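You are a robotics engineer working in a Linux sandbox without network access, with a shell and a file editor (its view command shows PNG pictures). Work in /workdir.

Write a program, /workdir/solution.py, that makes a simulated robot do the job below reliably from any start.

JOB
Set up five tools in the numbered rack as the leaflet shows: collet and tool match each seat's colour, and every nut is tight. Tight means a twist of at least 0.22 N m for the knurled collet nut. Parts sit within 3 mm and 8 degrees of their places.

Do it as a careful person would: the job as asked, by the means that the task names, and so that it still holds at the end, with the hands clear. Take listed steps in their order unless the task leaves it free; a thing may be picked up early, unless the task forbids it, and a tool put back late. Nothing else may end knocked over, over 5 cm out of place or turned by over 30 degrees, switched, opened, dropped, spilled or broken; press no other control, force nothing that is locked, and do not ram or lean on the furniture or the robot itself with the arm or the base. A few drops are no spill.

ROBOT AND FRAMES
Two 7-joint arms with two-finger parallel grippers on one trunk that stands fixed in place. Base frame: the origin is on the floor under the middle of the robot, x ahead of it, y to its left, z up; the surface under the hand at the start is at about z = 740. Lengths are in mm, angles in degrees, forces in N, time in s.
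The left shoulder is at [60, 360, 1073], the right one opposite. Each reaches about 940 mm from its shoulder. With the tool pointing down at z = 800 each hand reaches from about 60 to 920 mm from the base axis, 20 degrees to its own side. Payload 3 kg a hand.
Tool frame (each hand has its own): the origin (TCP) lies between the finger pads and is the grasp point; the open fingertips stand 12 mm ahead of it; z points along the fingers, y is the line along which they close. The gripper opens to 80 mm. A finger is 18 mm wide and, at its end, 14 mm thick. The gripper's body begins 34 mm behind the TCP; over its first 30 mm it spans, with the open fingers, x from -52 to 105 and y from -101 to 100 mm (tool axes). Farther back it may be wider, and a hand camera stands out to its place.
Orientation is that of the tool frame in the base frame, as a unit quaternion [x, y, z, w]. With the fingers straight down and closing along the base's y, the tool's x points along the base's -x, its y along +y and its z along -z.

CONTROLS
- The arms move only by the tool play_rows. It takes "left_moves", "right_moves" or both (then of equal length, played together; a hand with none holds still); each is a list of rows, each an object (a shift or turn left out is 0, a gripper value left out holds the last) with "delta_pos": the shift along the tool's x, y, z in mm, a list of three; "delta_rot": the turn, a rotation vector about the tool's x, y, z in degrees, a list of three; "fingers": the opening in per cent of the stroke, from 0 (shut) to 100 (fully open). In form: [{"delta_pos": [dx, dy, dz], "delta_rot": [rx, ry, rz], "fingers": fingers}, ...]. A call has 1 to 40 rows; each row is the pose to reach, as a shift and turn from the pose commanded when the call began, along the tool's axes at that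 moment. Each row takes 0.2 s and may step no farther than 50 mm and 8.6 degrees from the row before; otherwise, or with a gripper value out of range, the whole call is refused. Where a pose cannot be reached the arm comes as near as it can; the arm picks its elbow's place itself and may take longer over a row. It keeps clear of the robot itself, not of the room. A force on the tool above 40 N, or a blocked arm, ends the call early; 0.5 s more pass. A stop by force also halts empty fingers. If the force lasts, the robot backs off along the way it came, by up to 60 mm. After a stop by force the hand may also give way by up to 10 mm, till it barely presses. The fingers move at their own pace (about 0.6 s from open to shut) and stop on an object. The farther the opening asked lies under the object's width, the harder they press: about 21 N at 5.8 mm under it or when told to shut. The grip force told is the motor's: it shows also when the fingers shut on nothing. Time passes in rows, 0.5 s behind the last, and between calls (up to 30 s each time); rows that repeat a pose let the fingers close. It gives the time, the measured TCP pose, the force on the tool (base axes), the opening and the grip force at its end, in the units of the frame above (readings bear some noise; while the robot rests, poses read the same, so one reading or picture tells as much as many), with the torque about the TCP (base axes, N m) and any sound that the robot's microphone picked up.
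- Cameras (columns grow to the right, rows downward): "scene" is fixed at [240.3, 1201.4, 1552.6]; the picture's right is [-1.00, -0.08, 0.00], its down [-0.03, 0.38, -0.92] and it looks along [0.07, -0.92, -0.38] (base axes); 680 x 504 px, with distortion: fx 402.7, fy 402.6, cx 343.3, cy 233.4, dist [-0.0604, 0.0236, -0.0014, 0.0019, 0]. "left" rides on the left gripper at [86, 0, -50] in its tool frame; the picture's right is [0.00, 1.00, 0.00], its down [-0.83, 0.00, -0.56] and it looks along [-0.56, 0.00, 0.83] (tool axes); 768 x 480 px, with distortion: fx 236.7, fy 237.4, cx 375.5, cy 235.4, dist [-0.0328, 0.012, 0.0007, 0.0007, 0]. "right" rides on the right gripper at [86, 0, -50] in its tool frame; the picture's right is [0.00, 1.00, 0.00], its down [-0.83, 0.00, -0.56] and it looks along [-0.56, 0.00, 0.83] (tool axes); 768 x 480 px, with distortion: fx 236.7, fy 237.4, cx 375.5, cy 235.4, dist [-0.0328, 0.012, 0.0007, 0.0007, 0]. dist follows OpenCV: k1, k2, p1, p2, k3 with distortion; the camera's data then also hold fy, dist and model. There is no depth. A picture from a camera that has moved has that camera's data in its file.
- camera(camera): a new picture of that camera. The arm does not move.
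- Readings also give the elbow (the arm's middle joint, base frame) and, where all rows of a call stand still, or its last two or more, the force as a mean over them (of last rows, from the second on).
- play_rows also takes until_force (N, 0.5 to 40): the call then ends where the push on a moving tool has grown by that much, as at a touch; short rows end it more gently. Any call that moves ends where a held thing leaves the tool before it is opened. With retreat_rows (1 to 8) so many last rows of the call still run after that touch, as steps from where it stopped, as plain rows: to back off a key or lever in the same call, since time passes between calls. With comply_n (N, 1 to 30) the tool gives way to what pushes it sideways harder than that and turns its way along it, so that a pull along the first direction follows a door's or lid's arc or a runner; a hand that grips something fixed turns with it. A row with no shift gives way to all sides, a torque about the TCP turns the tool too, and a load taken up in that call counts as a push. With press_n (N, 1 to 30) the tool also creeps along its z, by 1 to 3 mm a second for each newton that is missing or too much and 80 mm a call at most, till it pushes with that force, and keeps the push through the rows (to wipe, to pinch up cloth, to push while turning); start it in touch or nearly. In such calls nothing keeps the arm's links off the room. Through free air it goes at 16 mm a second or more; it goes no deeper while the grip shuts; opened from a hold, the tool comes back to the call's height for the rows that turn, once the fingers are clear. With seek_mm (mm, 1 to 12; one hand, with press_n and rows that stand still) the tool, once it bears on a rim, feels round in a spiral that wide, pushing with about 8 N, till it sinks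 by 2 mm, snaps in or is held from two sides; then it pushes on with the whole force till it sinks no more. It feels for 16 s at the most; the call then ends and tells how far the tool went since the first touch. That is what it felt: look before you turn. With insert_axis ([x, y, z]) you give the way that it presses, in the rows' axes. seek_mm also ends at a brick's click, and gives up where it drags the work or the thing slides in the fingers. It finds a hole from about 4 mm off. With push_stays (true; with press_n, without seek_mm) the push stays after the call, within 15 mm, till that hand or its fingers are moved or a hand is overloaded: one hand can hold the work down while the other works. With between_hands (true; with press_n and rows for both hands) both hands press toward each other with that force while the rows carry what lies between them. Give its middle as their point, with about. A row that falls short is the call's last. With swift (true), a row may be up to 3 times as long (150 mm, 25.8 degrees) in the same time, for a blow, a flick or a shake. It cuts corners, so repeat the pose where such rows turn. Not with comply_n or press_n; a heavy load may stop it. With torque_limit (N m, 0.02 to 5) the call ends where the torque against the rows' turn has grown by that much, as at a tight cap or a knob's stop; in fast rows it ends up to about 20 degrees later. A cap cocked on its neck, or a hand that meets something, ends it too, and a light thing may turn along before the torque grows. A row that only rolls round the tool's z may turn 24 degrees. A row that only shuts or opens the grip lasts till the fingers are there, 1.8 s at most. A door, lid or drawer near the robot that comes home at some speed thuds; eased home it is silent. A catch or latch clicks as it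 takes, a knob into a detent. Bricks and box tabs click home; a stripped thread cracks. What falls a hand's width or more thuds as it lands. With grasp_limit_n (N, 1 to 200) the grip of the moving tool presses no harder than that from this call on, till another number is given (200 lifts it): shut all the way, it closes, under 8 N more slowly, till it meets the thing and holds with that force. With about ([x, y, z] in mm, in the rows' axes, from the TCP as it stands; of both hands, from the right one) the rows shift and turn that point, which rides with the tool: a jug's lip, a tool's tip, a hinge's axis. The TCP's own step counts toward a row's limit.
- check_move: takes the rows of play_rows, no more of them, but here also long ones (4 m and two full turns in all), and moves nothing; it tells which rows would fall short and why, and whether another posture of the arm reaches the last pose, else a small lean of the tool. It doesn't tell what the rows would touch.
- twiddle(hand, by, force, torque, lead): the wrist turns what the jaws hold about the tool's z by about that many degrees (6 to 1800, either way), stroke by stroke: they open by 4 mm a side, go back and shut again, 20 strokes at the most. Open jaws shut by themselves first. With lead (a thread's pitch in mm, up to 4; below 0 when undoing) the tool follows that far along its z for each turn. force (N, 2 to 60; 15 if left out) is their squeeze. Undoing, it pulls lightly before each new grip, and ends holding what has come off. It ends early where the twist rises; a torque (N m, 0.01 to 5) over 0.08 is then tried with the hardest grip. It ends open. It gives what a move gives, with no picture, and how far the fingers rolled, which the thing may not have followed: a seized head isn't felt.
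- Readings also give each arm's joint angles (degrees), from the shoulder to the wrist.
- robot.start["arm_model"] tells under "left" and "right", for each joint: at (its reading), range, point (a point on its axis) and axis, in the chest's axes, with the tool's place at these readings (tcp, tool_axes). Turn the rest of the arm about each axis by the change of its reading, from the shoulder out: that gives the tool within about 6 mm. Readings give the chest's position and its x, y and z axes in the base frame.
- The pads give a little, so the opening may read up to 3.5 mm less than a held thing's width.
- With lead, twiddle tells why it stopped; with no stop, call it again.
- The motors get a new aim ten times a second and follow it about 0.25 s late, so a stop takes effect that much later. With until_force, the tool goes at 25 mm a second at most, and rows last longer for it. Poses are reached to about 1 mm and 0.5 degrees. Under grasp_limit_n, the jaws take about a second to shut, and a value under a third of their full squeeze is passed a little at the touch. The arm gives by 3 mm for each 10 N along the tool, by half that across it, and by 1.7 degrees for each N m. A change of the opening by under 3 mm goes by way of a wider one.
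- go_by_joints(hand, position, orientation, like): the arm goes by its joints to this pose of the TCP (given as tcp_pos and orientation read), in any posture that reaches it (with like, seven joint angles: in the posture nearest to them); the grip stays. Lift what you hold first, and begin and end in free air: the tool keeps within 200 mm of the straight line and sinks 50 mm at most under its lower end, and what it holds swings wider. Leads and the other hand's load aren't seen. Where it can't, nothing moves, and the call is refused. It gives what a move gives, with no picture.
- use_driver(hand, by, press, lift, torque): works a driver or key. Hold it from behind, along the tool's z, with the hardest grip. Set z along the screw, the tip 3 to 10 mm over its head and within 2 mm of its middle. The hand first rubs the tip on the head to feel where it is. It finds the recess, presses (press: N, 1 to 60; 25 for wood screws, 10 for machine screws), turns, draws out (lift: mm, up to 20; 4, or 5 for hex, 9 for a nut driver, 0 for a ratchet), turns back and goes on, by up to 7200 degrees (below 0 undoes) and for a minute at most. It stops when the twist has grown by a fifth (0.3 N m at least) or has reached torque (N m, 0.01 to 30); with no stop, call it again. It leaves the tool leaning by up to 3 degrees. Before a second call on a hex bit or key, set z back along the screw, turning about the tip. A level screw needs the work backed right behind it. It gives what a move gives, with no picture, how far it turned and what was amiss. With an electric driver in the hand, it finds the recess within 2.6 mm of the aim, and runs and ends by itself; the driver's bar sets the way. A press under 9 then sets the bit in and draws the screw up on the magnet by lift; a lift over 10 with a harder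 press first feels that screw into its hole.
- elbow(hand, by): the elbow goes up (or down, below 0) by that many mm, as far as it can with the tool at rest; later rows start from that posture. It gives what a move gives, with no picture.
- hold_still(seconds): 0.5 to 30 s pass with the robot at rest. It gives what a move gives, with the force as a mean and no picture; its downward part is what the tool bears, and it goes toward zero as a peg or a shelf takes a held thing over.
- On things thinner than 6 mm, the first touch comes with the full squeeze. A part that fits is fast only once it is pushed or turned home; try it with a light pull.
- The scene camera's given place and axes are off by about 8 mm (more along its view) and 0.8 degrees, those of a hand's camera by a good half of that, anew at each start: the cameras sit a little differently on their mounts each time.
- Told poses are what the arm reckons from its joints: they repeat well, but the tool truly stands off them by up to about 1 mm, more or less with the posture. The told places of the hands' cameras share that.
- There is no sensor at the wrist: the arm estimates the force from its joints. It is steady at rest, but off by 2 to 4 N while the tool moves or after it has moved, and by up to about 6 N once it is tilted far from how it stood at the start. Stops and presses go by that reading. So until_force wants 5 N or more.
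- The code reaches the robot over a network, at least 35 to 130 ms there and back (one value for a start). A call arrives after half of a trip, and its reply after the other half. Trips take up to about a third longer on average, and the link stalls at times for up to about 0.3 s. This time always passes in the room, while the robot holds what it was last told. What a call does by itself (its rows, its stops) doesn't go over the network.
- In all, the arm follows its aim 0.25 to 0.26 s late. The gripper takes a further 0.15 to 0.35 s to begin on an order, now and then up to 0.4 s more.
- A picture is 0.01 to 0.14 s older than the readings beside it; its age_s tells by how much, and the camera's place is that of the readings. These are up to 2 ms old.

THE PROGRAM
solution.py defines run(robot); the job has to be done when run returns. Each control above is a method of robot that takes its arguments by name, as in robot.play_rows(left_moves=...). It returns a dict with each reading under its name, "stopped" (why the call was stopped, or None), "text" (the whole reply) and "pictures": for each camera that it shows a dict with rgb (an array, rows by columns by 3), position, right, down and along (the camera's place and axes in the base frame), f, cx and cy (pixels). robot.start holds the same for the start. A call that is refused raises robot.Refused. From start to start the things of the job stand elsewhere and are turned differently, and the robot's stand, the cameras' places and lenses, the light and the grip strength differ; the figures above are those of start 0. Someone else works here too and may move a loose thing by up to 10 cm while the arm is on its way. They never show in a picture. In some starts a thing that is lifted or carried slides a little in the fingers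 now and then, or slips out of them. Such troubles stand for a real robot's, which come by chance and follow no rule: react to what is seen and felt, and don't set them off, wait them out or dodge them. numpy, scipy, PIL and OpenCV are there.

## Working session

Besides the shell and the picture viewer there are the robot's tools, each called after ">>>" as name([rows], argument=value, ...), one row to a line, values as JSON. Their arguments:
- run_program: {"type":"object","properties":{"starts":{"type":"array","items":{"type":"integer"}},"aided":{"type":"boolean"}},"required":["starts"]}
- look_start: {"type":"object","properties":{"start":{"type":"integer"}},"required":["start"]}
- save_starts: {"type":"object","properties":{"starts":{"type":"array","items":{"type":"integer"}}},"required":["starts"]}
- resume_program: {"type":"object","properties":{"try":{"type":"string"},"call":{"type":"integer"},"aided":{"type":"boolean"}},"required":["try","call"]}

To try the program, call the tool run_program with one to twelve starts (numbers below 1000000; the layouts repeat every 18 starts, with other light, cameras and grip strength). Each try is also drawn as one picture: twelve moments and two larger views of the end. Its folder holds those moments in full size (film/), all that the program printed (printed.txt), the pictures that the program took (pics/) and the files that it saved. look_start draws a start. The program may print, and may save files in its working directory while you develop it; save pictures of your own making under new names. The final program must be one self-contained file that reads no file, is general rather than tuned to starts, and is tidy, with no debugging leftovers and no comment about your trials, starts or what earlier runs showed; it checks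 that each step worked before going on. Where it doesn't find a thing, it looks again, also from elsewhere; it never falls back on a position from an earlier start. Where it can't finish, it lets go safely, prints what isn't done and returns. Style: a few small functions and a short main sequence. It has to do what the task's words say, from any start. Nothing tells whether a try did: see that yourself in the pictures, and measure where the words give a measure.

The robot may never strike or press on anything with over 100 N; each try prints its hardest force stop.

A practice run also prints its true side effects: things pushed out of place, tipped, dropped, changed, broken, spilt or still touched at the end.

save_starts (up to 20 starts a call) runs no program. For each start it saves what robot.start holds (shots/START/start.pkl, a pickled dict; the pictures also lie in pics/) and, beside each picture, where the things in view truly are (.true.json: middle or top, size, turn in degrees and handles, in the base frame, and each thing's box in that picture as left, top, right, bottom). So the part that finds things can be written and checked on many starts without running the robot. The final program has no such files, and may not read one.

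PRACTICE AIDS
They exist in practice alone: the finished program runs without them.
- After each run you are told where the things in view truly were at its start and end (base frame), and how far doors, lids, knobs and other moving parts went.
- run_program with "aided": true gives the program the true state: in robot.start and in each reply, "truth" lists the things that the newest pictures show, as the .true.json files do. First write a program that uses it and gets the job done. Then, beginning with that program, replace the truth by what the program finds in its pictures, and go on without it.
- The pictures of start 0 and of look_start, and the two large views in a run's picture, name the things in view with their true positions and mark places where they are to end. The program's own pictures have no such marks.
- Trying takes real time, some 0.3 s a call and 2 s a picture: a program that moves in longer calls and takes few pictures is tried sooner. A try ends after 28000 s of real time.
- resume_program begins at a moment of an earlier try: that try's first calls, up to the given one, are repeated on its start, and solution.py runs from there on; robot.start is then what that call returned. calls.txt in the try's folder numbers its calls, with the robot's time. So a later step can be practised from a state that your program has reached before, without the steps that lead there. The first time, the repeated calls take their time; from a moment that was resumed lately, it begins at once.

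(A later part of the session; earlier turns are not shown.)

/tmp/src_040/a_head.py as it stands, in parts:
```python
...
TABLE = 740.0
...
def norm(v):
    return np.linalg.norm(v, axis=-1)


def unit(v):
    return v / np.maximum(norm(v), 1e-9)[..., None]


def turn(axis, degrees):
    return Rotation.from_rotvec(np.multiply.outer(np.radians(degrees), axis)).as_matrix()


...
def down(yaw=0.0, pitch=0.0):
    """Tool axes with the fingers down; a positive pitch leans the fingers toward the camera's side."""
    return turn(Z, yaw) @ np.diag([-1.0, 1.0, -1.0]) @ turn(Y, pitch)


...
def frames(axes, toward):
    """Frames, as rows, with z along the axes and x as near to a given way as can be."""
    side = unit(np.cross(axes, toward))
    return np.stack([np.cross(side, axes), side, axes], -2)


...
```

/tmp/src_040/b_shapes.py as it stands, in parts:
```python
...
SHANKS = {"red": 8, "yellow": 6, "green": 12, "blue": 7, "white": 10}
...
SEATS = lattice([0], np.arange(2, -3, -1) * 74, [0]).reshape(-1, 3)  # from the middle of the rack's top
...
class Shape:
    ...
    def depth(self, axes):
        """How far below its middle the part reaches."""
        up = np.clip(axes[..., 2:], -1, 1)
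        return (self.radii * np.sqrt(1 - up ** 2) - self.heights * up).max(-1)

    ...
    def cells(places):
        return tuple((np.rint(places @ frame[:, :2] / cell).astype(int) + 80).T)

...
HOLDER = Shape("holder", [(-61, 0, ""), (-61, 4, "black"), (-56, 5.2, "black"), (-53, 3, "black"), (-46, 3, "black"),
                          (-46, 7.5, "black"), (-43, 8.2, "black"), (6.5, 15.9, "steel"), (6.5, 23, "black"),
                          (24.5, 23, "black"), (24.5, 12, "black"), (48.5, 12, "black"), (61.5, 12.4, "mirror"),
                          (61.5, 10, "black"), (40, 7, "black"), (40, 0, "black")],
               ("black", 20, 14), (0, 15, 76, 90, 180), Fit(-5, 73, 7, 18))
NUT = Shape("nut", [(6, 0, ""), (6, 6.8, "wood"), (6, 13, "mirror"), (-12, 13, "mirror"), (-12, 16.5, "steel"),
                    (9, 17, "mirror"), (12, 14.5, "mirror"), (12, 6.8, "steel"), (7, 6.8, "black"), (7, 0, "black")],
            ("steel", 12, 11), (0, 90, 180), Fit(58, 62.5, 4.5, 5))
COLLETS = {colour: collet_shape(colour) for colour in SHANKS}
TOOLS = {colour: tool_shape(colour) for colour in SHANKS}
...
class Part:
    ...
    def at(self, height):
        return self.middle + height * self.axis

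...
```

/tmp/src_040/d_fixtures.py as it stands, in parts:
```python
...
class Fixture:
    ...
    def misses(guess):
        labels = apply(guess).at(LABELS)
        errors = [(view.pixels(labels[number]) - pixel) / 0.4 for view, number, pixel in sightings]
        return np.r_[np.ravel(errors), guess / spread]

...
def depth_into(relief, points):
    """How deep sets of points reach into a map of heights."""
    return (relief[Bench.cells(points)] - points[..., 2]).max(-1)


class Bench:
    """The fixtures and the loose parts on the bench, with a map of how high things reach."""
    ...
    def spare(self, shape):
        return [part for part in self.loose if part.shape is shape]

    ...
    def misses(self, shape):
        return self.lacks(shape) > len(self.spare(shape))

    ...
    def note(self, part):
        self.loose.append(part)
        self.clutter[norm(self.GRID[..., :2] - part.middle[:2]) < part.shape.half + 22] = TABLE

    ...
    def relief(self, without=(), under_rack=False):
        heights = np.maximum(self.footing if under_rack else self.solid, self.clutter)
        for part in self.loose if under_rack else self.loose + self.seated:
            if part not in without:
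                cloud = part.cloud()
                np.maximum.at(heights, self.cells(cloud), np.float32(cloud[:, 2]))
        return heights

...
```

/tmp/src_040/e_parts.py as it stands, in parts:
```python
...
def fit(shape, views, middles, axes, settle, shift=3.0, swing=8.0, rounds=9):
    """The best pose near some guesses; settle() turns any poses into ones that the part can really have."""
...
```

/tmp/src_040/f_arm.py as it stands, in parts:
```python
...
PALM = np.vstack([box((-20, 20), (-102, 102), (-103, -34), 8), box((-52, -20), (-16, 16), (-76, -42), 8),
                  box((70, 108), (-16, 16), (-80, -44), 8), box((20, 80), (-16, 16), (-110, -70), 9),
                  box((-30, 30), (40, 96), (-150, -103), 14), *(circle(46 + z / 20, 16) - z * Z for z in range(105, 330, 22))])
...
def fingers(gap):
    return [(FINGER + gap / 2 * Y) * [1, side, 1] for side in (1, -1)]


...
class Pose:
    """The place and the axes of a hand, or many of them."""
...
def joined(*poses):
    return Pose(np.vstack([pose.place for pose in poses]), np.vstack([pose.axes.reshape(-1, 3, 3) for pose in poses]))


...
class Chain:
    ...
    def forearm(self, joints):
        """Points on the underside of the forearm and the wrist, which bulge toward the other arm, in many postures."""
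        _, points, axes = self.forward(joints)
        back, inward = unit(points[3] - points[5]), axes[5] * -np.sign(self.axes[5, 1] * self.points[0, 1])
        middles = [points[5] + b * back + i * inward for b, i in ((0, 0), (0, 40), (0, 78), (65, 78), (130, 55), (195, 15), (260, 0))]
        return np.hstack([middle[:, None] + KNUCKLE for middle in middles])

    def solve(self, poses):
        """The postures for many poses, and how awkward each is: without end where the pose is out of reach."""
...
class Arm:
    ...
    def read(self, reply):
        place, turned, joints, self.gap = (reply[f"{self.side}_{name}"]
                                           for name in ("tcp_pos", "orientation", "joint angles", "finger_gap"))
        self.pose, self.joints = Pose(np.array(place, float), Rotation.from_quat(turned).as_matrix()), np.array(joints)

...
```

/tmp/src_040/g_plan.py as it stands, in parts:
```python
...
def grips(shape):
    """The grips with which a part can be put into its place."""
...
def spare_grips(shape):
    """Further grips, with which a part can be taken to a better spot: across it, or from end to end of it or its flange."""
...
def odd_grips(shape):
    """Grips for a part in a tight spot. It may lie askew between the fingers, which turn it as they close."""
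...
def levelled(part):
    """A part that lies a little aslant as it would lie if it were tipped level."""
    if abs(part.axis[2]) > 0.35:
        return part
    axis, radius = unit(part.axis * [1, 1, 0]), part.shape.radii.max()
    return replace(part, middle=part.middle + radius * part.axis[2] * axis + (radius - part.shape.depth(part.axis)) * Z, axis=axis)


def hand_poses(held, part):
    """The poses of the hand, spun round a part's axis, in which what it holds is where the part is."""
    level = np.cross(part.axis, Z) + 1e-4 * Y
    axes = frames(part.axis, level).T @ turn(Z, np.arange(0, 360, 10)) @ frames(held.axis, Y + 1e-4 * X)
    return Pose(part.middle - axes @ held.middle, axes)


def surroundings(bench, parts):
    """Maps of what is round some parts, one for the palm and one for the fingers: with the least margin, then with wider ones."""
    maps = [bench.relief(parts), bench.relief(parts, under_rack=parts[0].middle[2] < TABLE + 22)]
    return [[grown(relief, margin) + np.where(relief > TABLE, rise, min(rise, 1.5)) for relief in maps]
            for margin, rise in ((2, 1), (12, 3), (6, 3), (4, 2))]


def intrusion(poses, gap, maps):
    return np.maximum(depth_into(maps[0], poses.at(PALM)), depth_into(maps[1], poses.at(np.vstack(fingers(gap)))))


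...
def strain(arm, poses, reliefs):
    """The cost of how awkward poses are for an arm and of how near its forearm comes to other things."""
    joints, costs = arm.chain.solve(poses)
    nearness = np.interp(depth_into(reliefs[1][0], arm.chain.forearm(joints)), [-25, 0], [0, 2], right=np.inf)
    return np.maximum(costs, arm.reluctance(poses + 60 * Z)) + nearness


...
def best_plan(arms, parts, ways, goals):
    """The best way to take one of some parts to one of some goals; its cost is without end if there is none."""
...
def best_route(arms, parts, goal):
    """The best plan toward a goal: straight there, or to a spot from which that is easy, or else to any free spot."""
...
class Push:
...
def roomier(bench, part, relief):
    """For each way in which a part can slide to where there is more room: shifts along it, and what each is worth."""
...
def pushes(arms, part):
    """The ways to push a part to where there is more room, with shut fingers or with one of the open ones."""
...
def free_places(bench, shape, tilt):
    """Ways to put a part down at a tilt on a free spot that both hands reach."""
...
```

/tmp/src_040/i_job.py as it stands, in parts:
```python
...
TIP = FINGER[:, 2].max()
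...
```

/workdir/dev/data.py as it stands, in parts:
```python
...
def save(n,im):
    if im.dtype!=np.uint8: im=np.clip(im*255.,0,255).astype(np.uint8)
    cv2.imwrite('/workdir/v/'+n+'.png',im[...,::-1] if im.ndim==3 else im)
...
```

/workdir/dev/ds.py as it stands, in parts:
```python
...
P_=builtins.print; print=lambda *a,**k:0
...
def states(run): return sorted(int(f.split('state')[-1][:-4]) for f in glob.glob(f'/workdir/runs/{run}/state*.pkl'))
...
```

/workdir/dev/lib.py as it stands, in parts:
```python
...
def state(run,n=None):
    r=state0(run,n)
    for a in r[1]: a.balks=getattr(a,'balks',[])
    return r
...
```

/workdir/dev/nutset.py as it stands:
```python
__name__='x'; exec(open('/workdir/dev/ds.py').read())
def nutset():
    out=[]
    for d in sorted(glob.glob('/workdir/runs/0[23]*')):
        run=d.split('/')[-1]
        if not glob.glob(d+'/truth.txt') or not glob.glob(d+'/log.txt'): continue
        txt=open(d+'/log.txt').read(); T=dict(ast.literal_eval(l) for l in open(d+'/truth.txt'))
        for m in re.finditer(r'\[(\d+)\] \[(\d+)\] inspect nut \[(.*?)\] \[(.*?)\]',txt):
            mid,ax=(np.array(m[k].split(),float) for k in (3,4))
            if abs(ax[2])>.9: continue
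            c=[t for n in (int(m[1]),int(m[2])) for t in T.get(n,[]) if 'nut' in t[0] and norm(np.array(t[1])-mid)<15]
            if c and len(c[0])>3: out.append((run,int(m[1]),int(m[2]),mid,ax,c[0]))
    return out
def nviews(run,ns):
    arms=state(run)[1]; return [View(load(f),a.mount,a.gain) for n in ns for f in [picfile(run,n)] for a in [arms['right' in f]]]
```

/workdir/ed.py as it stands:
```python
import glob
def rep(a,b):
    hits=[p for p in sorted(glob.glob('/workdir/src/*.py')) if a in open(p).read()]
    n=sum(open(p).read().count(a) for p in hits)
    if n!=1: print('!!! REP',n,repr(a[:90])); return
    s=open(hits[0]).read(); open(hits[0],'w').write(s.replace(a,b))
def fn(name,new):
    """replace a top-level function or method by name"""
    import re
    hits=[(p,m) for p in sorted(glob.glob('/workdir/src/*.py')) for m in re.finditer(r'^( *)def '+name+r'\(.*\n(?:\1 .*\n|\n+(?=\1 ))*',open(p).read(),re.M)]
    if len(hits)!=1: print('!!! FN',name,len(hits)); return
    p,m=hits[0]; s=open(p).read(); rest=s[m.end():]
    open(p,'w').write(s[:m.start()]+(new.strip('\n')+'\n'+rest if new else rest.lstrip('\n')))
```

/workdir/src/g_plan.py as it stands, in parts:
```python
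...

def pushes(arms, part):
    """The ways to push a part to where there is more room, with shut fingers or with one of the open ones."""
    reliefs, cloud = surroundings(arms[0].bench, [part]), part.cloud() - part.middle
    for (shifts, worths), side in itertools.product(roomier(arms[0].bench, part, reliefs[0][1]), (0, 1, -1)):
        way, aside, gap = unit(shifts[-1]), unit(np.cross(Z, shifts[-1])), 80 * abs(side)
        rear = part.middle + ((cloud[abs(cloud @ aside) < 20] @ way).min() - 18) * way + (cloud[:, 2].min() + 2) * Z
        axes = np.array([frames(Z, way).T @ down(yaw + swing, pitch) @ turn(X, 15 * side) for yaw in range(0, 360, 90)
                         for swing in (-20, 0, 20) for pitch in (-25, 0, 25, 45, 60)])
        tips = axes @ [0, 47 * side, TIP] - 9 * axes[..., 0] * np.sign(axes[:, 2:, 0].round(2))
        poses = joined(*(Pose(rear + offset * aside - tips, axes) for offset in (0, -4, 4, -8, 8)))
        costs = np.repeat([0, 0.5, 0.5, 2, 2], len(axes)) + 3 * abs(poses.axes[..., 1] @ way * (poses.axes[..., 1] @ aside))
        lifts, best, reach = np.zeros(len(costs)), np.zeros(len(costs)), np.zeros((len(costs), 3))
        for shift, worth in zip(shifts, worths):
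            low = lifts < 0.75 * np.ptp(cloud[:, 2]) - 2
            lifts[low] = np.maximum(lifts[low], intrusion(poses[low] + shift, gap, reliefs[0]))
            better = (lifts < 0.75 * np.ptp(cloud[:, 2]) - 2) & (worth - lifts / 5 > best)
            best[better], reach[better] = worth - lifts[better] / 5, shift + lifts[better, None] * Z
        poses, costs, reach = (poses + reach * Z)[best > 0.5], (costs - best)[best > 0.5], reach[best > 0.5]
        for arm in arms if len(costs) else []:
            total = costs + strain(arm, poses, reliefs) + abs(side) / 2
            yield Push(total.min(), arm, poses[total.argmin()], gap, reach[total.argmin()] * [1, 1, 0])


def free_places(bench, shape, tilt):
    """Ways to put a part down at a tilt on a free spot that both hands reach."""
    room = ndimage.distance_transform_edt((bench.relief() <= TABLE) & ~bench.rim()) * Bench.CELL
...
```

View /workdir/v/a.png

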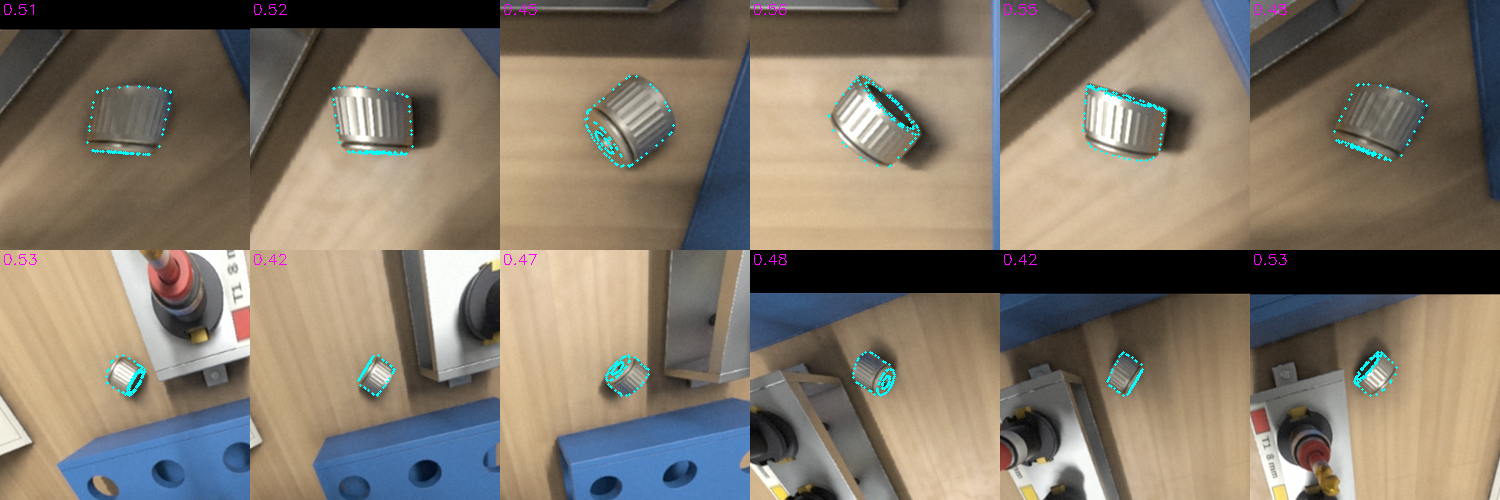

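```bash
cd /workdir; cat > /tmp/a.py <<'E'
exec(open('/workdir/dev/nutset.py').read())
run='040_start109'
_,arms,bench,_=state(run,837)
p=Part(NUT,np.array([671,127.73,757.]),unit(np.array([.67,-.74,0])),.6); bench.note(p)
rel=surroundings(bench,[p])
for s,w in roomier(bench,p,rel[0][1]): P_(s[-1],w[[1,2,4,min(8,len(w)-1),-1]] if len(w)>4 else w)
L=list(pushes(arms,p)); P_(len(L),[(q.cost,q.gap,q.shift,q.pose.axes[:,2]) for q in L][:10])
r=bench.relief(); im=np.uint8(((r-740)*1.4).clip(0,255))[150:400,330:600]; save('a',cv2.resize(np.dstack([im]*3),None,fx=3,fy=3,interpolation=0))
E
python /tmp/a.py
```

```text
[78.  0.  0.] [0.38 0.72 1.29 2.05 2.36]
[82.72 14.59  0.  ] [0.29 0.55 0.9  1.34 1.51]
[  20.84 -118.18    0.  ] [0.38 0.71 1.21 1.75 2.06]
[  41.04 -112.76    0.  ] [0.46 0.85 1.51 2.4  3.14]
[ 51.   -88.33   0.  ] [0.5  0.97 1.76 2.86 3.62]
[ 57.85 -68.94   0.  ] [0.53 1.02 1.9  3.13 3.81]
[ 59.75 -50.14   0.  ] [0.56 1.05 1.97 3.22 3.82]
[ 67.55 -39.     0.  ] [0.53 1.03 1.91 3.16 3.68]
[ 67.66 -24.63   0.  ] [0.49 0.96 1.79 2.95 3.4 ]
[ 70.91 -12.5    0.  ] [0.44 0.87 1.57 2.58 2.97]
0 []
```

View /workdir/v/a.png

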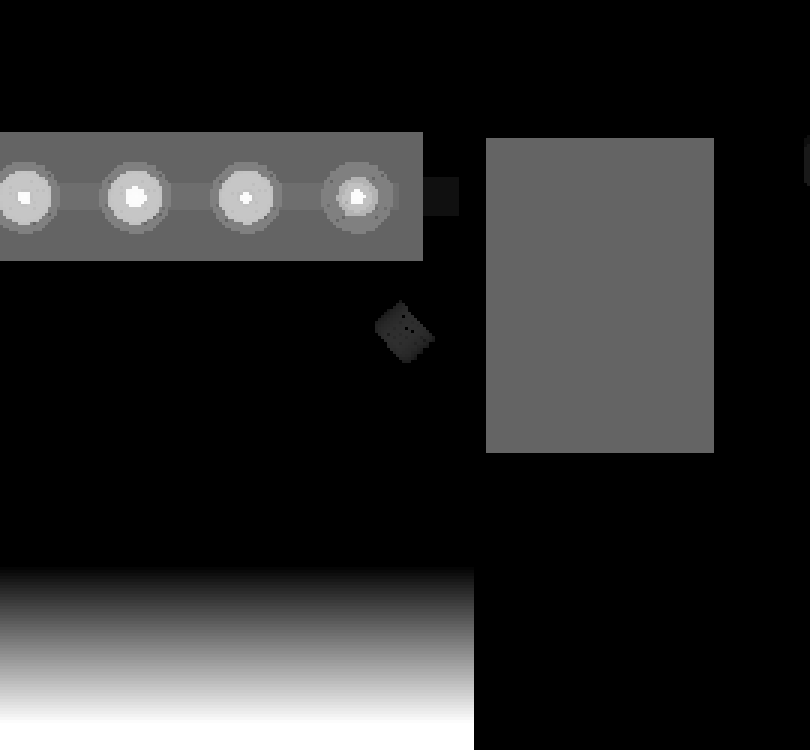

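```bash
cd /workdir; awk '/call 559 /,/call 617 /' runs/040_start109/log.txt | cut -c1-260 | head -28; sed -n '555,595p' runs/040_start109/calls.txt | tr '\n' ';' | cut -c1-1200; grep -h "^take" runs/040_*/log.txt | sed 's/.* q //' | tr -d '[]' | awk '{ if ($5>100 || $5<-100 || $6<12) print }'; grep -n -B3 "out of reach" runs/040_start109/log.txt | head -12 | cut -c1-260
```

```text
== fit_nut blue call 559 t 1154 real 1184
[563] [565] inspect nut [ 484.98 -408.53  752.  ] [0. 0. 1.] 0.70 moved [-1.49 -0.6   0.  ] 
take nut right width 33+11 gap 32.7 lean 0 skew 0.00 cost 1.0 off [0.22 0.27 0.1 ] z [ 0.  0. -1.] q [-23.7  39.5  24.1 115.7 149.4 -30.7  22.2]
  !! [571] play_rows {'right hand out of reach, approached as far as the arm can': 'row 4 (row 4: joint 5, 6 at its end (1 is at the shoulder); short by 10.0 mm and 0.0 degre'}
blue seat: right hand out of reach, approached as far as the arm can
  !! [573] play_rows {'right hand out of reach, approached as far as the arm can': 'row 31 (row 31: joint 5, 6, 7 at its end (1 is at the shoulder); short by 11.0 mm and 3.0 '}
  !! [574] play_rows {'right hand out of reach, approached as far as the arm can': 'row 1 (row 1: joint 5, 6, 7 at its end (1 is at the shoulder); short by 6.0 mm and 0.0 deg'}
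  !! [575] play_rows {'right hand out of reach, approached as far as the arm can': 'row 2 (row 2: joint 5, 6, 7 at its end (1 is at the shoulder); short by 3.0 mm and 0.0 deg'}
  !! [576] play_rows {'right hand out of reach, approached as far as the arm can': 'row 1 (row 1: joint 5, 6, 7 at its end (1 is at the shoulder); short by 5.0 mm and 1.0 deg'}
  !! [577] play_rows {'right hand out of reach, approached as far as the arm can': 'row 1 (row 1: joint 5, 6, 7 at its end (1 is at the shoulder); short by 6.0 mm and 0.0 deg'}
  !! [578] play_rows {'right hand out of reach, approached as far as the arm can': 'row 2 (row 2: joint 5, 6, 7 at its end (1 is at the shoulder); short by 3.0 mm and 0.0 deg'}

== fit_nut blue call 578 t 1194 real 1229
  !! [579] play_rows {'right hand out of reach, approached as far as the arm can': 'row 1 (row 1: joint 5, 6, 7 at its end (1 is at the shoulder); short by 9.0 mm and 0.0 deg'}
  !! [580] play_rows {'right hand out of reach, approached as far as the arm can': 'row 1 (row 1: joint 5, 6, 7 at its end (1 is at the shoulder); short by 6.0 mm and 0.0 deg'}
  !! [581] play_rows {'right hand out of reach, approached as far as the arm can': 'row 2 (row 2: joint 5, 6, 7 at its end (1 is at the shoulder); short by 3.0 mm and 0.0 deg'}
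blue seat: the right arm finds no way
  !! [582] play_rows {'right hand out of reach, approached as far as the arm can': 'row 15 (row 15: joint 5, 6 at its end (1 is at the shoulder); short by 4.0 mm and 2.0 degr'}
  !! [583] play_rows {'right hand out of reach, approached as far as the arm can': 'row 2 (row 2: joint 5, 6 at its end (1 is at the shoulder); short by 14.0 mm and 1.0 degre'}
  !! [584] play_rows {'right hand out of reach, approached as far as the arm can': 'row 3 (row 3: joint 5, 6 at its end (1 is at the shoulder); short by 7.0 mm and 1.0 degree'}

== fit_nut blue call 589 t 1217 real 1259
top [ 0.55 -0.02 -5.5 ]
[595] [597] [599] [601] [603] [605] hint nut [430.79  -0.83 752.  ] [0. 0. 1.] 0.82 0.82 
[608] [610] inspect nut [ 468.52 -128.57  752.  ] [0. 0. 1.] 0.68 moved [ 0.11 -0.27  0.  ] 
take nut left width 33+11 gap 32.7 lean 0 skew 0.00 cost 0.7 off [ 0.22 -0.13  0.5 ] z [ 0.  0. -1.] q [ 46.4  41.8   3.7 105.5  -4.5  32.8  52.7]
  !! [616] play_rows {'stopped': 'stopped in row 3 (left hand): the held thing left the tool; the commanded pose is now the '}
blue seat: the nut slipped out of the fingers
555 1142.2 s play_rows;556 1144.0 s play_rows;557 1145.2 s play_rows;558 1153.0 s play_rows;559 1154.4 s play_rows;560 1157.0 s play_rows;561 1165.7 s play_rows;562 1168.1 s play_rows;563 1168.1 s camera;564 1169.7 s play_rows;565 1169.7 s camera;566 1173.2 s play_rows;567 1174.4 s play_rows;568 1176.2 s play_rows;569 1177.9 s play_rows;570 1179.2 s play_rows;571 1180.7 s play_rows;572 1182.2 s play_rows;573 1189.3 s play_rows;574 1190.2 s play_rows;575 1191.2 s play_rows;576 1192.5 s play_rows;577 1193.3 s play_rows;578 1194.4 s play_rows;579 1196.2 s play_rows;580 1197.0 s play_rows;581 1198.1 s play_rows;582 1203.0 s play_rows;583 1204.0 s play_rows;584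 1205.3 s play_rows;585 1209.9 s play_rows;586 1212.1 s play_rows;587 1213.9 s play_rows;588 1215.1 s play_rows;589 1216.8 s play_rows;590 1219.7 s play_rows;591 1227.7 s play_rows;592 1229.1 s play_rows;593 1230.8 s play_rows;594 1233.0 s play_rows;595 1233.1 s camera;
114.5  70.5 -61.5 124.2 -36.7 -12.8 -63.5
 17.9  19.9  18.2 151.2 -31.2  11.5  65.6
 -1.5  19.4   6.5 150.5 -10.7  10.3  15.5
  2.4  32.4  -0.3 129.1  -3.4   8.4   5. 
-23.7  39.5  24.1 115.7 149.4 -30.7  22.2
113.9  53.1 -53.4 133.4 -31.5  -1.6 -70.1
 11.9  19.5   1.9 149.8  -3.2  10.9   6.6
 24.7  23.3   7.5 143.7 143.6  22.2   9.5
 36.8  22.6  -3.6 145.2 140.6  25.6  15.1
29-== fit_holder white call 54 t 96 real 154
30-[57] [59] inspect holder [901.71 267.27 760.52] [-0.39  0.89  0.26] 0.65 moved [ 1.78 -0.2  -0.25] 
31-take holder left width 24+11 gap 24.9 lean -30 skew 0.00 cost 3.1 off [ 0.06  0.08 -0.07] z [ 0.28 -0.65 -0.71] q [-3.4 75.6  1.  47.4 54.3 53.4 77.6]
32:  !! [65] play_rows {'left hand out of reach, approached as far as the arm can': 'row 5 (row 5: the arm is stretched; short by 8.0 mm and 4.0 degrees)'}
33:white seat: left hand out of reach, approached as far as the arm can
--
204-== fit_nut blue call 559 t 1154 real 1184
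205-[563] [565] inspect nut [ 484.98 -408.53  752.  ] [0. 0. 1.] 0.70 moved [-1.49 -0.6   0.  ] 
206-take nut right width 33+11 gap 32.7 lean 0 skew 0.00 cost 1.0 off [0.22 0.27 0.1 ] z [ 0.  0. -1.] q [-23.7  39.5  24.1 115.7 149.4 -30.7  22.2]
207:  !! [571] play_rows {'right hand out of reach, approached as far as the arm can': 'row 4 (row 4: joint 5, 6 at its end (1 is at the shoulder); short by 10.0 mm and 0.0 degre'}
208:blue seat: right hand out of reach, approached as far as the arm can
209:  !! [573] play_rows {'right hand out of reach, approached as far as the arm can': 'row 31 (row 31: joint 5, 6, 7 at its end (1 is at the shoulder); short by 11.0 mm and 3.0 '}
```

```bash
cd /workdir; cat > /tmp/e4.py <<'E'
from ed import *
fn('pushes','''
def pushes(arms, part):
    """The ways to push a part to where there is more room, with shut fingers or with one of the open ones."""
    reliefs, cloud = surroundings(arms[0].bench, [part]), part.cloud() - part.middle
    highest = np.ptp(cloud[:, 2]) - min(np.ptp(cloud[:, 2]) / 4 + 2, 6)
    hands = (0, 0), (0, 20), (0, -20), (1, 15), (-1, -15)  # which finger pushes, and the hand's roll
    for (shifts, worths), (side, roll) in itertools.product(roomier(arms[0].bench, part, reliefs[0][1]), hands):
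        way, aside, gap = unit(shifts[-1]), unit(np.cross(Z, shifts[-1])), 80 * abs(side)
        rear = part.middle + ((cloud[abs(cloud @ aside) < 20] @ way).min() - 18) * way + (cloud[:, 2].min() + 2) * Z
        axes = np.array([frames(Z, way).T @ down(yaw + swing, pitch) @ turn(X, roll) for yaw in range(0, 360, 90)
                         for swing in (-20, 0, 20) for pitch in (-25, 0, 25, 42, 52)])
        tips = axes @ [0, 47 * side, TIP] - 9 * axes[..., 0] * np.sign(axes[:, 2:, 0].round(2))
        poses = joined(*(Pose(rear + offset * aside - tips, axes) for offset in (0, -4, 4, -8, 8)))
        costs = np.repeat([0, 0.5, 0.5, 2, 2], len(axes)) + 3 * abs(poses.axes[..., 1] @ way * (poses.axes[..., 1] @ aside))
        lifts, gains, reach = np.zeros(len(costs)), np.full(len(costs), -np.inf), np.zeros((len(costs), 3))
        for shift, worth in zip(shifts, worths):
            low = lifts < highest
            lifts[low] = np.maximum(lifts[low], intrusion(poses[low] + shift, gap, reliefs[0]))
            better = (lifts < highest) & (worth > 0.5) & (worth - lifts / 5 > gains)
            gains[better], reach[better] = worth - lifts[better] / 5, shift + lifts[better, None] * Z
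        poses, costs, reach = (values[gains > -np.inf] for values in (poses + reach * Z, costs - gains, reach))
        for arm in arms if len(costs) else []:
            total = costs + strain(arm, poses, reliefs) + abs(roll) / 30
            yield Push(total.min(), arm, poses[total.argmin()], gap, reach[total.argmin()] * [1, 1, 0])
''')
E
PYTHONPATH=. python /tmp/e4.py; cat > /tmp/a.py <<'E'
exec(open('/workdir/dev/nutset.py').read())
run='040_start109'
_,arms,bench,_=state(run,837)
p=Part(NUT,np.array([671,127.73,757.]),unit(np.array([.67,-.74,0])),.6); bench.note(p); t=time.time()
L=sorted(pushes(arms,p),key=lambda q:q.cost); P_(len(L),time.time()-t,*[f'\n{q.cost:.1f} {q.gap} {q.shift} {q.pose.place} {q.pose.axes[:,1]} {q.pose.axes[:,2]}' for q in L][:6])
E
python /tmp/a.py
cat > /tmp/mc.py <<'E'
exec(open('/workdir/dev/nutset.py').read())
rng=np.random.default_rng(int(sys.argv[1])); t0=time.time()
while time.time()-t0<float(sys.argv[2]):
    run=f'040_start{rng.integers(106,112)}'; ns=states(run); n=ns[rng.integers(len(ns))]; kind,arms,bench,colour=state(run,n)
    sh={'fit_holder':HOLDER,'fit_nut':NUT,'fit_collet':COLLETS[colour],'fit_tool':TOOLS[colour]}[kind]
    if n>900 or (sh is HOLDER and rng.random()<.6): continue
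    rel=bench.relief(); dist=ndimage.distance_transform_edt(rel<=TABLE)*2
    while 1:
        tilt=rng.choice({HOLDER:[76],NUT:[0,90,90,180]}.get(sh,[83] if 'collet' in sh.name else [90])); ax=turn(Z,rng.uniform(0,360))@turn(Y,tilt)@Z
        p=Part(sh,np.array([rng.uniform(400,900),bench.rack.top[1]+rng.uniform(-420,350),740+sh.depth(ax)]),ax,.7); d=dist[Bench.cells(p.cloud())].min()
        if 0<d<50: break
    if not bench.misses(sh): bench.loose.remove(bench.spare(sh)[0])
    bench.note(p); goal=Part(sh,bench.rack.at(SEATS)[list(SHANKS).index(colour)]+(sh.fit.home+(sh.fit.rest or 10))*Z,Z); t=time.time(); out=[]; p0=p
    for k in range(4):
        plan=best_route(arms,[p],goal)
        if plan.cost<np.inf: out.append(f'grip {plan.cost:.1f}'); break
        q=min(pushes(arms,p),key=lambda q:q.cost,default=None)
        if not q or q.cost==np.inf: out.append('STUCK'); break
        out.append(f'push {q.cost:.1f} {q.shift.round()}'); bench.loose.remove(p); p=replace(p,middle=p.middle+q.shift*max(1-8/norm(q.shift),0)); bench.note(p)
    P_(run,n,sh.name,p0.middle.round(),p0.axis.round(2),'rack',bench.rack.top[:2].round(),f'd {d:.0f} t {time.time()-t:.0f}',*out,flush=True)
E
export OMP_NUM_THREADS=1 OPENBLAS_NUM_THREADS=1; (python /tmp/mc.py 1 240 > /tmp/mc1.txt & python /tmp/mc.py 2 240 > /tmp/mc2.txt; wait); cat /tmp/mc[12].txt | wc -l; grep -h "push\|STUCK" /tmp/mc[12].txt
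```

```text
44 1.9713969230651855 
1.4 0 [ 59.75 -50.14   0.  ] [646.38 148.39 779.  ] [ 0.77 -0.64  0.  ] [ 0.  0. -1.] 
1.5 0 [ 57.85 -68.94   0.  ] [651.32 151.18 779.  ] [ 0.64 -0.77  0.  ] [ 0.  0. -1.] 
2.1 0 [ 67.55 -39.     0.  ] [643.14 148.43 779.  ] [ 0.87 -0.5   0.  ] [ 0.  0. -1.] 
2.2 0 [ 59.75 -50.14   0.  ] [649.52 145.75 777.13] [ 0.72 -0.6  -0.34] [-0.26  0.22 -0.94] 
2.4 0 [ 57.85 -68.94   0.  ] [654.88 149.13 776.82] [-0.81  0.47  0.34] [-0.3   0.17 -0.94] 
2.5 0 [ 57.85 -68.94   0.  ] [654.88 149.13 777.13] [ 0.81 -0.47 -0.34] [-0.3   0.17 -0.94]
103
040_start107 698 nut [712. 178. 757.] [0.75 0.67 0.  ] rack [631.  -1.] d 20 t 13 push 1.3 [ 64. -54.   0.] grip 5.5
040_start107 563 nut [723. 134. 752.] [ 0.  0. -1.] rack [631.  -1.] d 34 t 17 push -1.4 [53. -9.  0.] grip 1.1
040_start108 668 nut [720. 350. 752.] [ 0.  0. -1.] rack [630. 150.] d 18 t 9 STUCK
040_start107 563 nut [732. -69. 752.] [0. 0. 1.] rack [631.  -1.] d 7 t 11 push -1.1 [36.  0.  0.] grip 1.4
040_start108 813 nut [703. 351. 757.] [ 0.58 -0.81  0.  ] rack [630. 150.] d 14 t 13 push 0.3 [ 96. -35.   0.] grip 5.2
040_start108 411 yellow collet [842. -26. 749.] [-0.97  0.23  0.12] rack [630. 150.] d 45 t 11 STUCK
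040_start106 678 nut [542. 364. 757.] [-0.11  0.99  0.  ] rack [580. 149.] d 8 t 7 STUCK
040_start111 321 white collet [ 642. -106.  749.] [-0.83  0.54  0.12] rack [580. -49.] d 2 t 18 push -1.8 [  24. -136.    0.] grip 7.4
040_start110 420 red tool [ 634. -197.  744.] [0.04 1.   0.  ] rack [580. -50.] d 6 t 47 push -0.7 [  6. -35.   0.] push 2.8 [4. 5. 0.] push 2.8 [4. 5. 0.] push 2.8 [4. 5. 0.]
040_start106 541 nut [629. -57. 757.] [ 0.44 -0.9   0.  ] rack [580. 149.] d 4 t 12 push 0.6 [96.  0.  0.] grip 9.0
```

```bash
cd /workdir; cat > /tmp/a.py <<'E'
exec(open('/workdir/dev/nutset.py').read())
_,arms,bench,_=state('040_start108',411); sh=COLLETS['yellow']; bench.loose.remove(bench.spare(sh)[0])
p=Part(sh,np.array([842,-26,749.3]),unit(np.array([-.97,.23,.12])),.6); bench.note(p)
P_(bench.leaflet,[(q.shape.name,q.middle.round()) for q in bench.loose if norm(q.middle-p.middle)<160])
rel=surroundings(bench,[p]); out=[]
for g in [*spare_grips(sh),*odd_grips(p.shape)]:
    poses=hand_poses(g.held,levelled(p)); gap=g.width+g.play
    a=depth_into(rel[0][0],poses.at(PALM)); b=depth_into(rel[0][1],poses.at(np.vstack(fingers(gap)))); m=np.maximum(a,b); k=m.argmin()
    out.append((round(m[k],1),round(a[k],1),round(b[k],1),poses.axes[k][:,2].round(2).tolist(),round(g.held.axis[1],2),poses[k]))
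for o in sorted(out,key=lambda o:o[0])[:8]:
    P_(o[:5],[(a.chain.solve(joined(o[5]))[1],a.chain.solve(joined(o[5]+60*Z))[1],depth_into(rel[1][0],a.chain.forearm(a.chain.solve(joined(o[5]))[0]))) for a in arms])
P_([(s[-1],w[-1]) for s,w in roomier(bench,p,rel[0][1])])
P_([(q.middle,q.axis) for q in free_places(bench,sh,90)][:1])
goal=Part(sh,bench.rack.at(SEATS)[1]+60*Z,Z)
P_([best_plan(arms,[q],grips(sh),[goal]).cost for q in free_places(bench,sh,90)], best_route(arms,[p],goal).cost)
E
python /tmp/a.py
```

```text
Fixture(top=array([879., 250., 740.]), yaw=np.float64(-2.2)) [('red collet', array([ 886., -176.,  756.])), ('blue tool', array([ 802., -150.,  782.])), ('nut', array([779.,  37., 752.])), ('green tool', array([ 754., -150.,  782.])), ('yellow collet', array([842., -26., 749.]))]
(np.float64(-7.6), np.float64(-45.6), np.float64(-7.6), [-0.0, -0.0, -1.0], np.float64(1.0)) [(array([inf]), array([inf]), array([-34.61])), (array([inf]), array([inf]), array([-39.89]))]
(np.float64(-7.6), np.float64(-38.9), np.float64(-7.6), [0.0, 0.0, -1.0], np.float64(-1.0)) [(array([inf]), array([inf]), array([-33.38])), (array([inf]), array([inf]), array([-39.86]))]
(np.float64(-7.6), np.float64(-45.6), np.float64(-7.6), [0.0, 0.0, -1.0], np.float64(1.0)) [(array([inf]), array([inf]), array([-33.3])), (array([inf]), array([inf]), array([-39.85]))]
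(np.float64(-7.6), np.float64(-36.2), np.float64(-7.6), [-0.0, -0.0, -1.0], np.float64(-1.0)) [(array([inf]), array([inf]), array([-34.67])), (array([inf]), array([inf]), array([-39.9]))]
(np.float64(-7.6), np.float64(-45.6), np.float64(-7.6), [-0.0, -0.0, -1.0], np.float64(1.0)) [(array([inf]), array([inf]), array([-34.61])), (array([inf]), array([inf]), array([-39.89]))]
(np.float64(-7.6), np.float64(-38.9), np.float64(-7.6), [0.0, 0.0, -1.0], np.float64(-1.0)) [(array([inf]), array([inf]), array([-33.38])), (array([inf]), array([inf]), array([-39.86]))]
(np.float64(-7.6), np.float64(-45.6), np.float64(-7.6), [0.0, 0.0, -1.0], np.float64(1.0)) [(array([inf]), array([inf]), array([-33.3])), (array([inf]), array([inf]), array([-39.85]))]
(np.float64(-7.6), np.float64(-36.2), np.float64(-7.6), [-0.0, -0.0, -1.0], np.float64(-1.0)) [(array([inf]), array([inf]), array([-34.67])), (array([inf]), array([inf]), array([-39.9]))]
[]
[(array([410. ,   4. , 749.5]), array([1., 0., 0.]))]
[np.float64(5.467095610677282), np.float64(5.715475726858191), np.float64(6.94243213935844), np.float64(inf), np.float64(7.673102611559676), np.float64(inf), np.float64(6.087290211005714), np.float64(5.467047402027276)] 9.512083218647117
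```

```bash
cd /workdir; for r in runs/040_*; do echo $r; awk '/^== fit_nut/{printf "\n  %s:", $3} /^stroke/{printf " %s", $5} /^top/&&s{printf " top %s",$0} /^stroke/{s=1} /^==/{s=0}' $r/log.txt | grep "/" | cut -c1-200; echo; done; sed -n 29,50p runs/040_start109/log.txt | cut -c1-220
```

```text
runs/040_start106
  white: 280/12 280/12 280/12 268T/12 280/23 280/23 6T/3 2T/3 top top [ 0.96 -0.3  -0.5 ]
  blue: 280/12 243T/12 280/12 61T/12 240T/12 280/23 280/23 4T/3 11T/3 top top [-0.28  0.    1.  ]
  green: 280/12 280/12 280/12 275T/12 161/23 280/23 9T/3 28T/3 top top [ 0.08  0.3  -0.2 ]
  yellow: 280/12 280/12 280/12 265T/12 280/23 280/23 1T/3 15T/3 top top [ 0.45  0.2  -0.3 ]
  red: 280/12 280/12 280/12 260T/12 279/23 189/23 13T/3 2T/3 top top [ 0.41  0.2  -0.3 ]

runs/040_start107
  white: 280/12 280/12 280/12 271T/12 280/23 280/23 7T/3 1T/3 top top [-0.05 -0.19  0.4 ]
  blue: 280/12 280/12 280/12 269T/12 280/23 279/23 1T/3 3T/3 top top [0.52 0.31 0.6 ]
  green: 251T/12 280/12 280/12 70T/12 234T/12 81/23 279/23 1T/3 7T/3 top top [0.6  0.31 0.5 ]
  yellow: 280/12 280/12 280/12 263T/12 280/23 280/23 0T/3 2T/3 top top [ 0.77 -0.49  0.6 ]
  red: 280/12 280/12 280/12 249T/12 280/23 280/23 0T/3 1T/3 top top [0.05 0.11 0.  ]

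runs/040_start108
  white: 280/12 280/12 280/12 270T/12 280/23 280/23 2T/3 6T/3 top top [0.35 0.27 0.  ]
  blue: 280/12 280/12 280/12 263T/12 280/23 280/23 0T/3 3T/3 top top [-0.03  0.47  0.1 ]
  green: 280/12 280/12 280/12 257T/12 280/23 280/23 0T/3 13T/3 top top [-0.31 -0.53 -0.1 ]
  yellow: 280/12 280/12 280/12 262T/12 280/23 124/23 0T/3 2T/3 top top [-0.29  0.27  0.1 ]
  red: 280/12 280/12 280/12 271T/12 280/23 280/23 0T/3 9T/3 top top [ 0.13 -0.23  0.3 ]

runs/040_start109
  white: 280/12 280/12 280/12 267T/12 280/23 280/23 1T/3 2T/3 top top [ 0.29 -0.12  0.6 ]
  blue: 280/12 280/12 280/12 276T/12 280/23 280/23 12T/3 2T/3 top top [ 0.15 -0.62  0.3 ]
  green: 280/12 280/12 280/12 259T/12 280/23 280/23 0T/3 7T/3 top top [ 0.52 -0.82  0.2 ]
  yellow: 280/12 280/12 280/12 263T/12 279/23 279/23 3T/3 25T/3 top top [-0.01 -0.12  0.3 ]

runs/040_start110
  white: 280/12 280/12 280/12 250T/12 280/23 280/23 13T/3 2T/3 top top [-0.44 -0.2   0.3 ]
  blue: 280/12 280/12 280/12 252T/12 279/23 280/23 2T/3 2T/3 top top [ 0.12 -0.5   0.1 ]
  green: 280/12 280/12 280/12 259T/12 280/23 280/23 1T/3 3T/3 top top [ 0.18 -0.3   0.1 ]
  yellow: 280/12 280/12 178T/12 280/12 69T/12 280/23 280/23 11T/3 3T/3 top top [ 0.64 -0.1   0.1 ]
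  red: 280/12 280/12 280/12 248T/12 280/23 280/23 1T/3 6T/3 top top [ 0.  -0.1  0.2]

runs/040_start111
  white: 280/12 280/12 280/12 278T/12 280/23 280/23 9T/3 2T/3 top top [0.23 0.43 0.8 ]
  blue: 280/12 280/12 280/12 264T/12 280/23 280/23 2T/3 17T/3 top top [ 0.23 -0.07  1.2 ]
  green: 280/12 280/12 280/12 280/12 280/23 280/23 3T/3 9T/3 top top [-0.07  0.03  0.8 ]
  yellow: 280/12 280/12 280/12 279T/12 280/23 280/23 18T/3 5T/3 top top [-0.36  0.43  1.1 ]
  red: 280/12 223T/12 280/12 280/12 50T/12 280/23 279/23 0T/3 17T/3 top top [ 0.34 -0.07  1.3 ]

== fit_holder white call 54 t 96 real 154
[57] [59] inspect holder [901.71 267.27 760.52] [-0.39  0.89  0.26] 0.65 moved [ 1.78 -0.2  -0.25] 
take holder left width 24+11 gap 24.9 lean -30 skew 0.00 cost 3.1 off [ 0.06  0.08 -0.07] z [ 0.28 -0.65 -0.71] q [-3.4 75.6  1.  47.4 54.3 53.4 77.6]
  !! [65] play_rows {'left hand out of reach, approached as far as the arm can': 'row 5 (row 5: the arm is stretched; short by 8.0 mm and 4.0 degrees)'}
white seat: left hand out of reach, approached as far as the arm can

== fit_holder white call 71 t 148 real 207
[74] [76] inspect holder [450.55 227.59 762.99] [-0.05  1.    0.  ] 0.26 moved [-5.82 -2.96 -0.  ] 
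white seat: the holder is not where it was seen

== fit_holder white call 76 t 162 real 222
top [ 0.09  0.78 -5.  ]
[82] [84] [86] [88] [90] [92] hint holder [427.06  59.42 760.63] [0.69 0.68 0.25] 0.81 0.81 
hint holder [444.13 167.92 762.97] [0.1  0.99 0.  ] 0.80 0.80 
[95] [97] inspect holder [427.34  58.21 760.38] [0.69 0.67 0.27] 0.69 moved [ 0.28 -1.2  -0.24] 
take holder right width 46+11 gap 45.6 lean -60 skew 0.00 cost 3.3 off [-0.07 -0.24 -0.56] z [-0.18 -0.17 -0.97] q [ 34.   39.8  14.8 109.1 -12.5  47.   12.1]
[110] [112] inspect holder [743.11   4.93 762.83] [0.36 0.93 0.02] 0.75 moved [ 0.46 -0.34 -0.15] 
take holder right width 18+11 gap 17.7 lean -0 skew -1.00 cost 3.3 off [ 0.35 -0.24  0.13] z [ 0.16 -0.06 -0.98] q [  19.5   63.1   17.2   64.6  -30.3   50.  -113.2]
  !! [120] play_rows {'stopped': 'stopped in row 14 (right hand): the held thing left the tool; the commanded pose is now th'}
white seat: the holder slipped out of the fingers

== fit_holder white call 121 t 254 real 324
```

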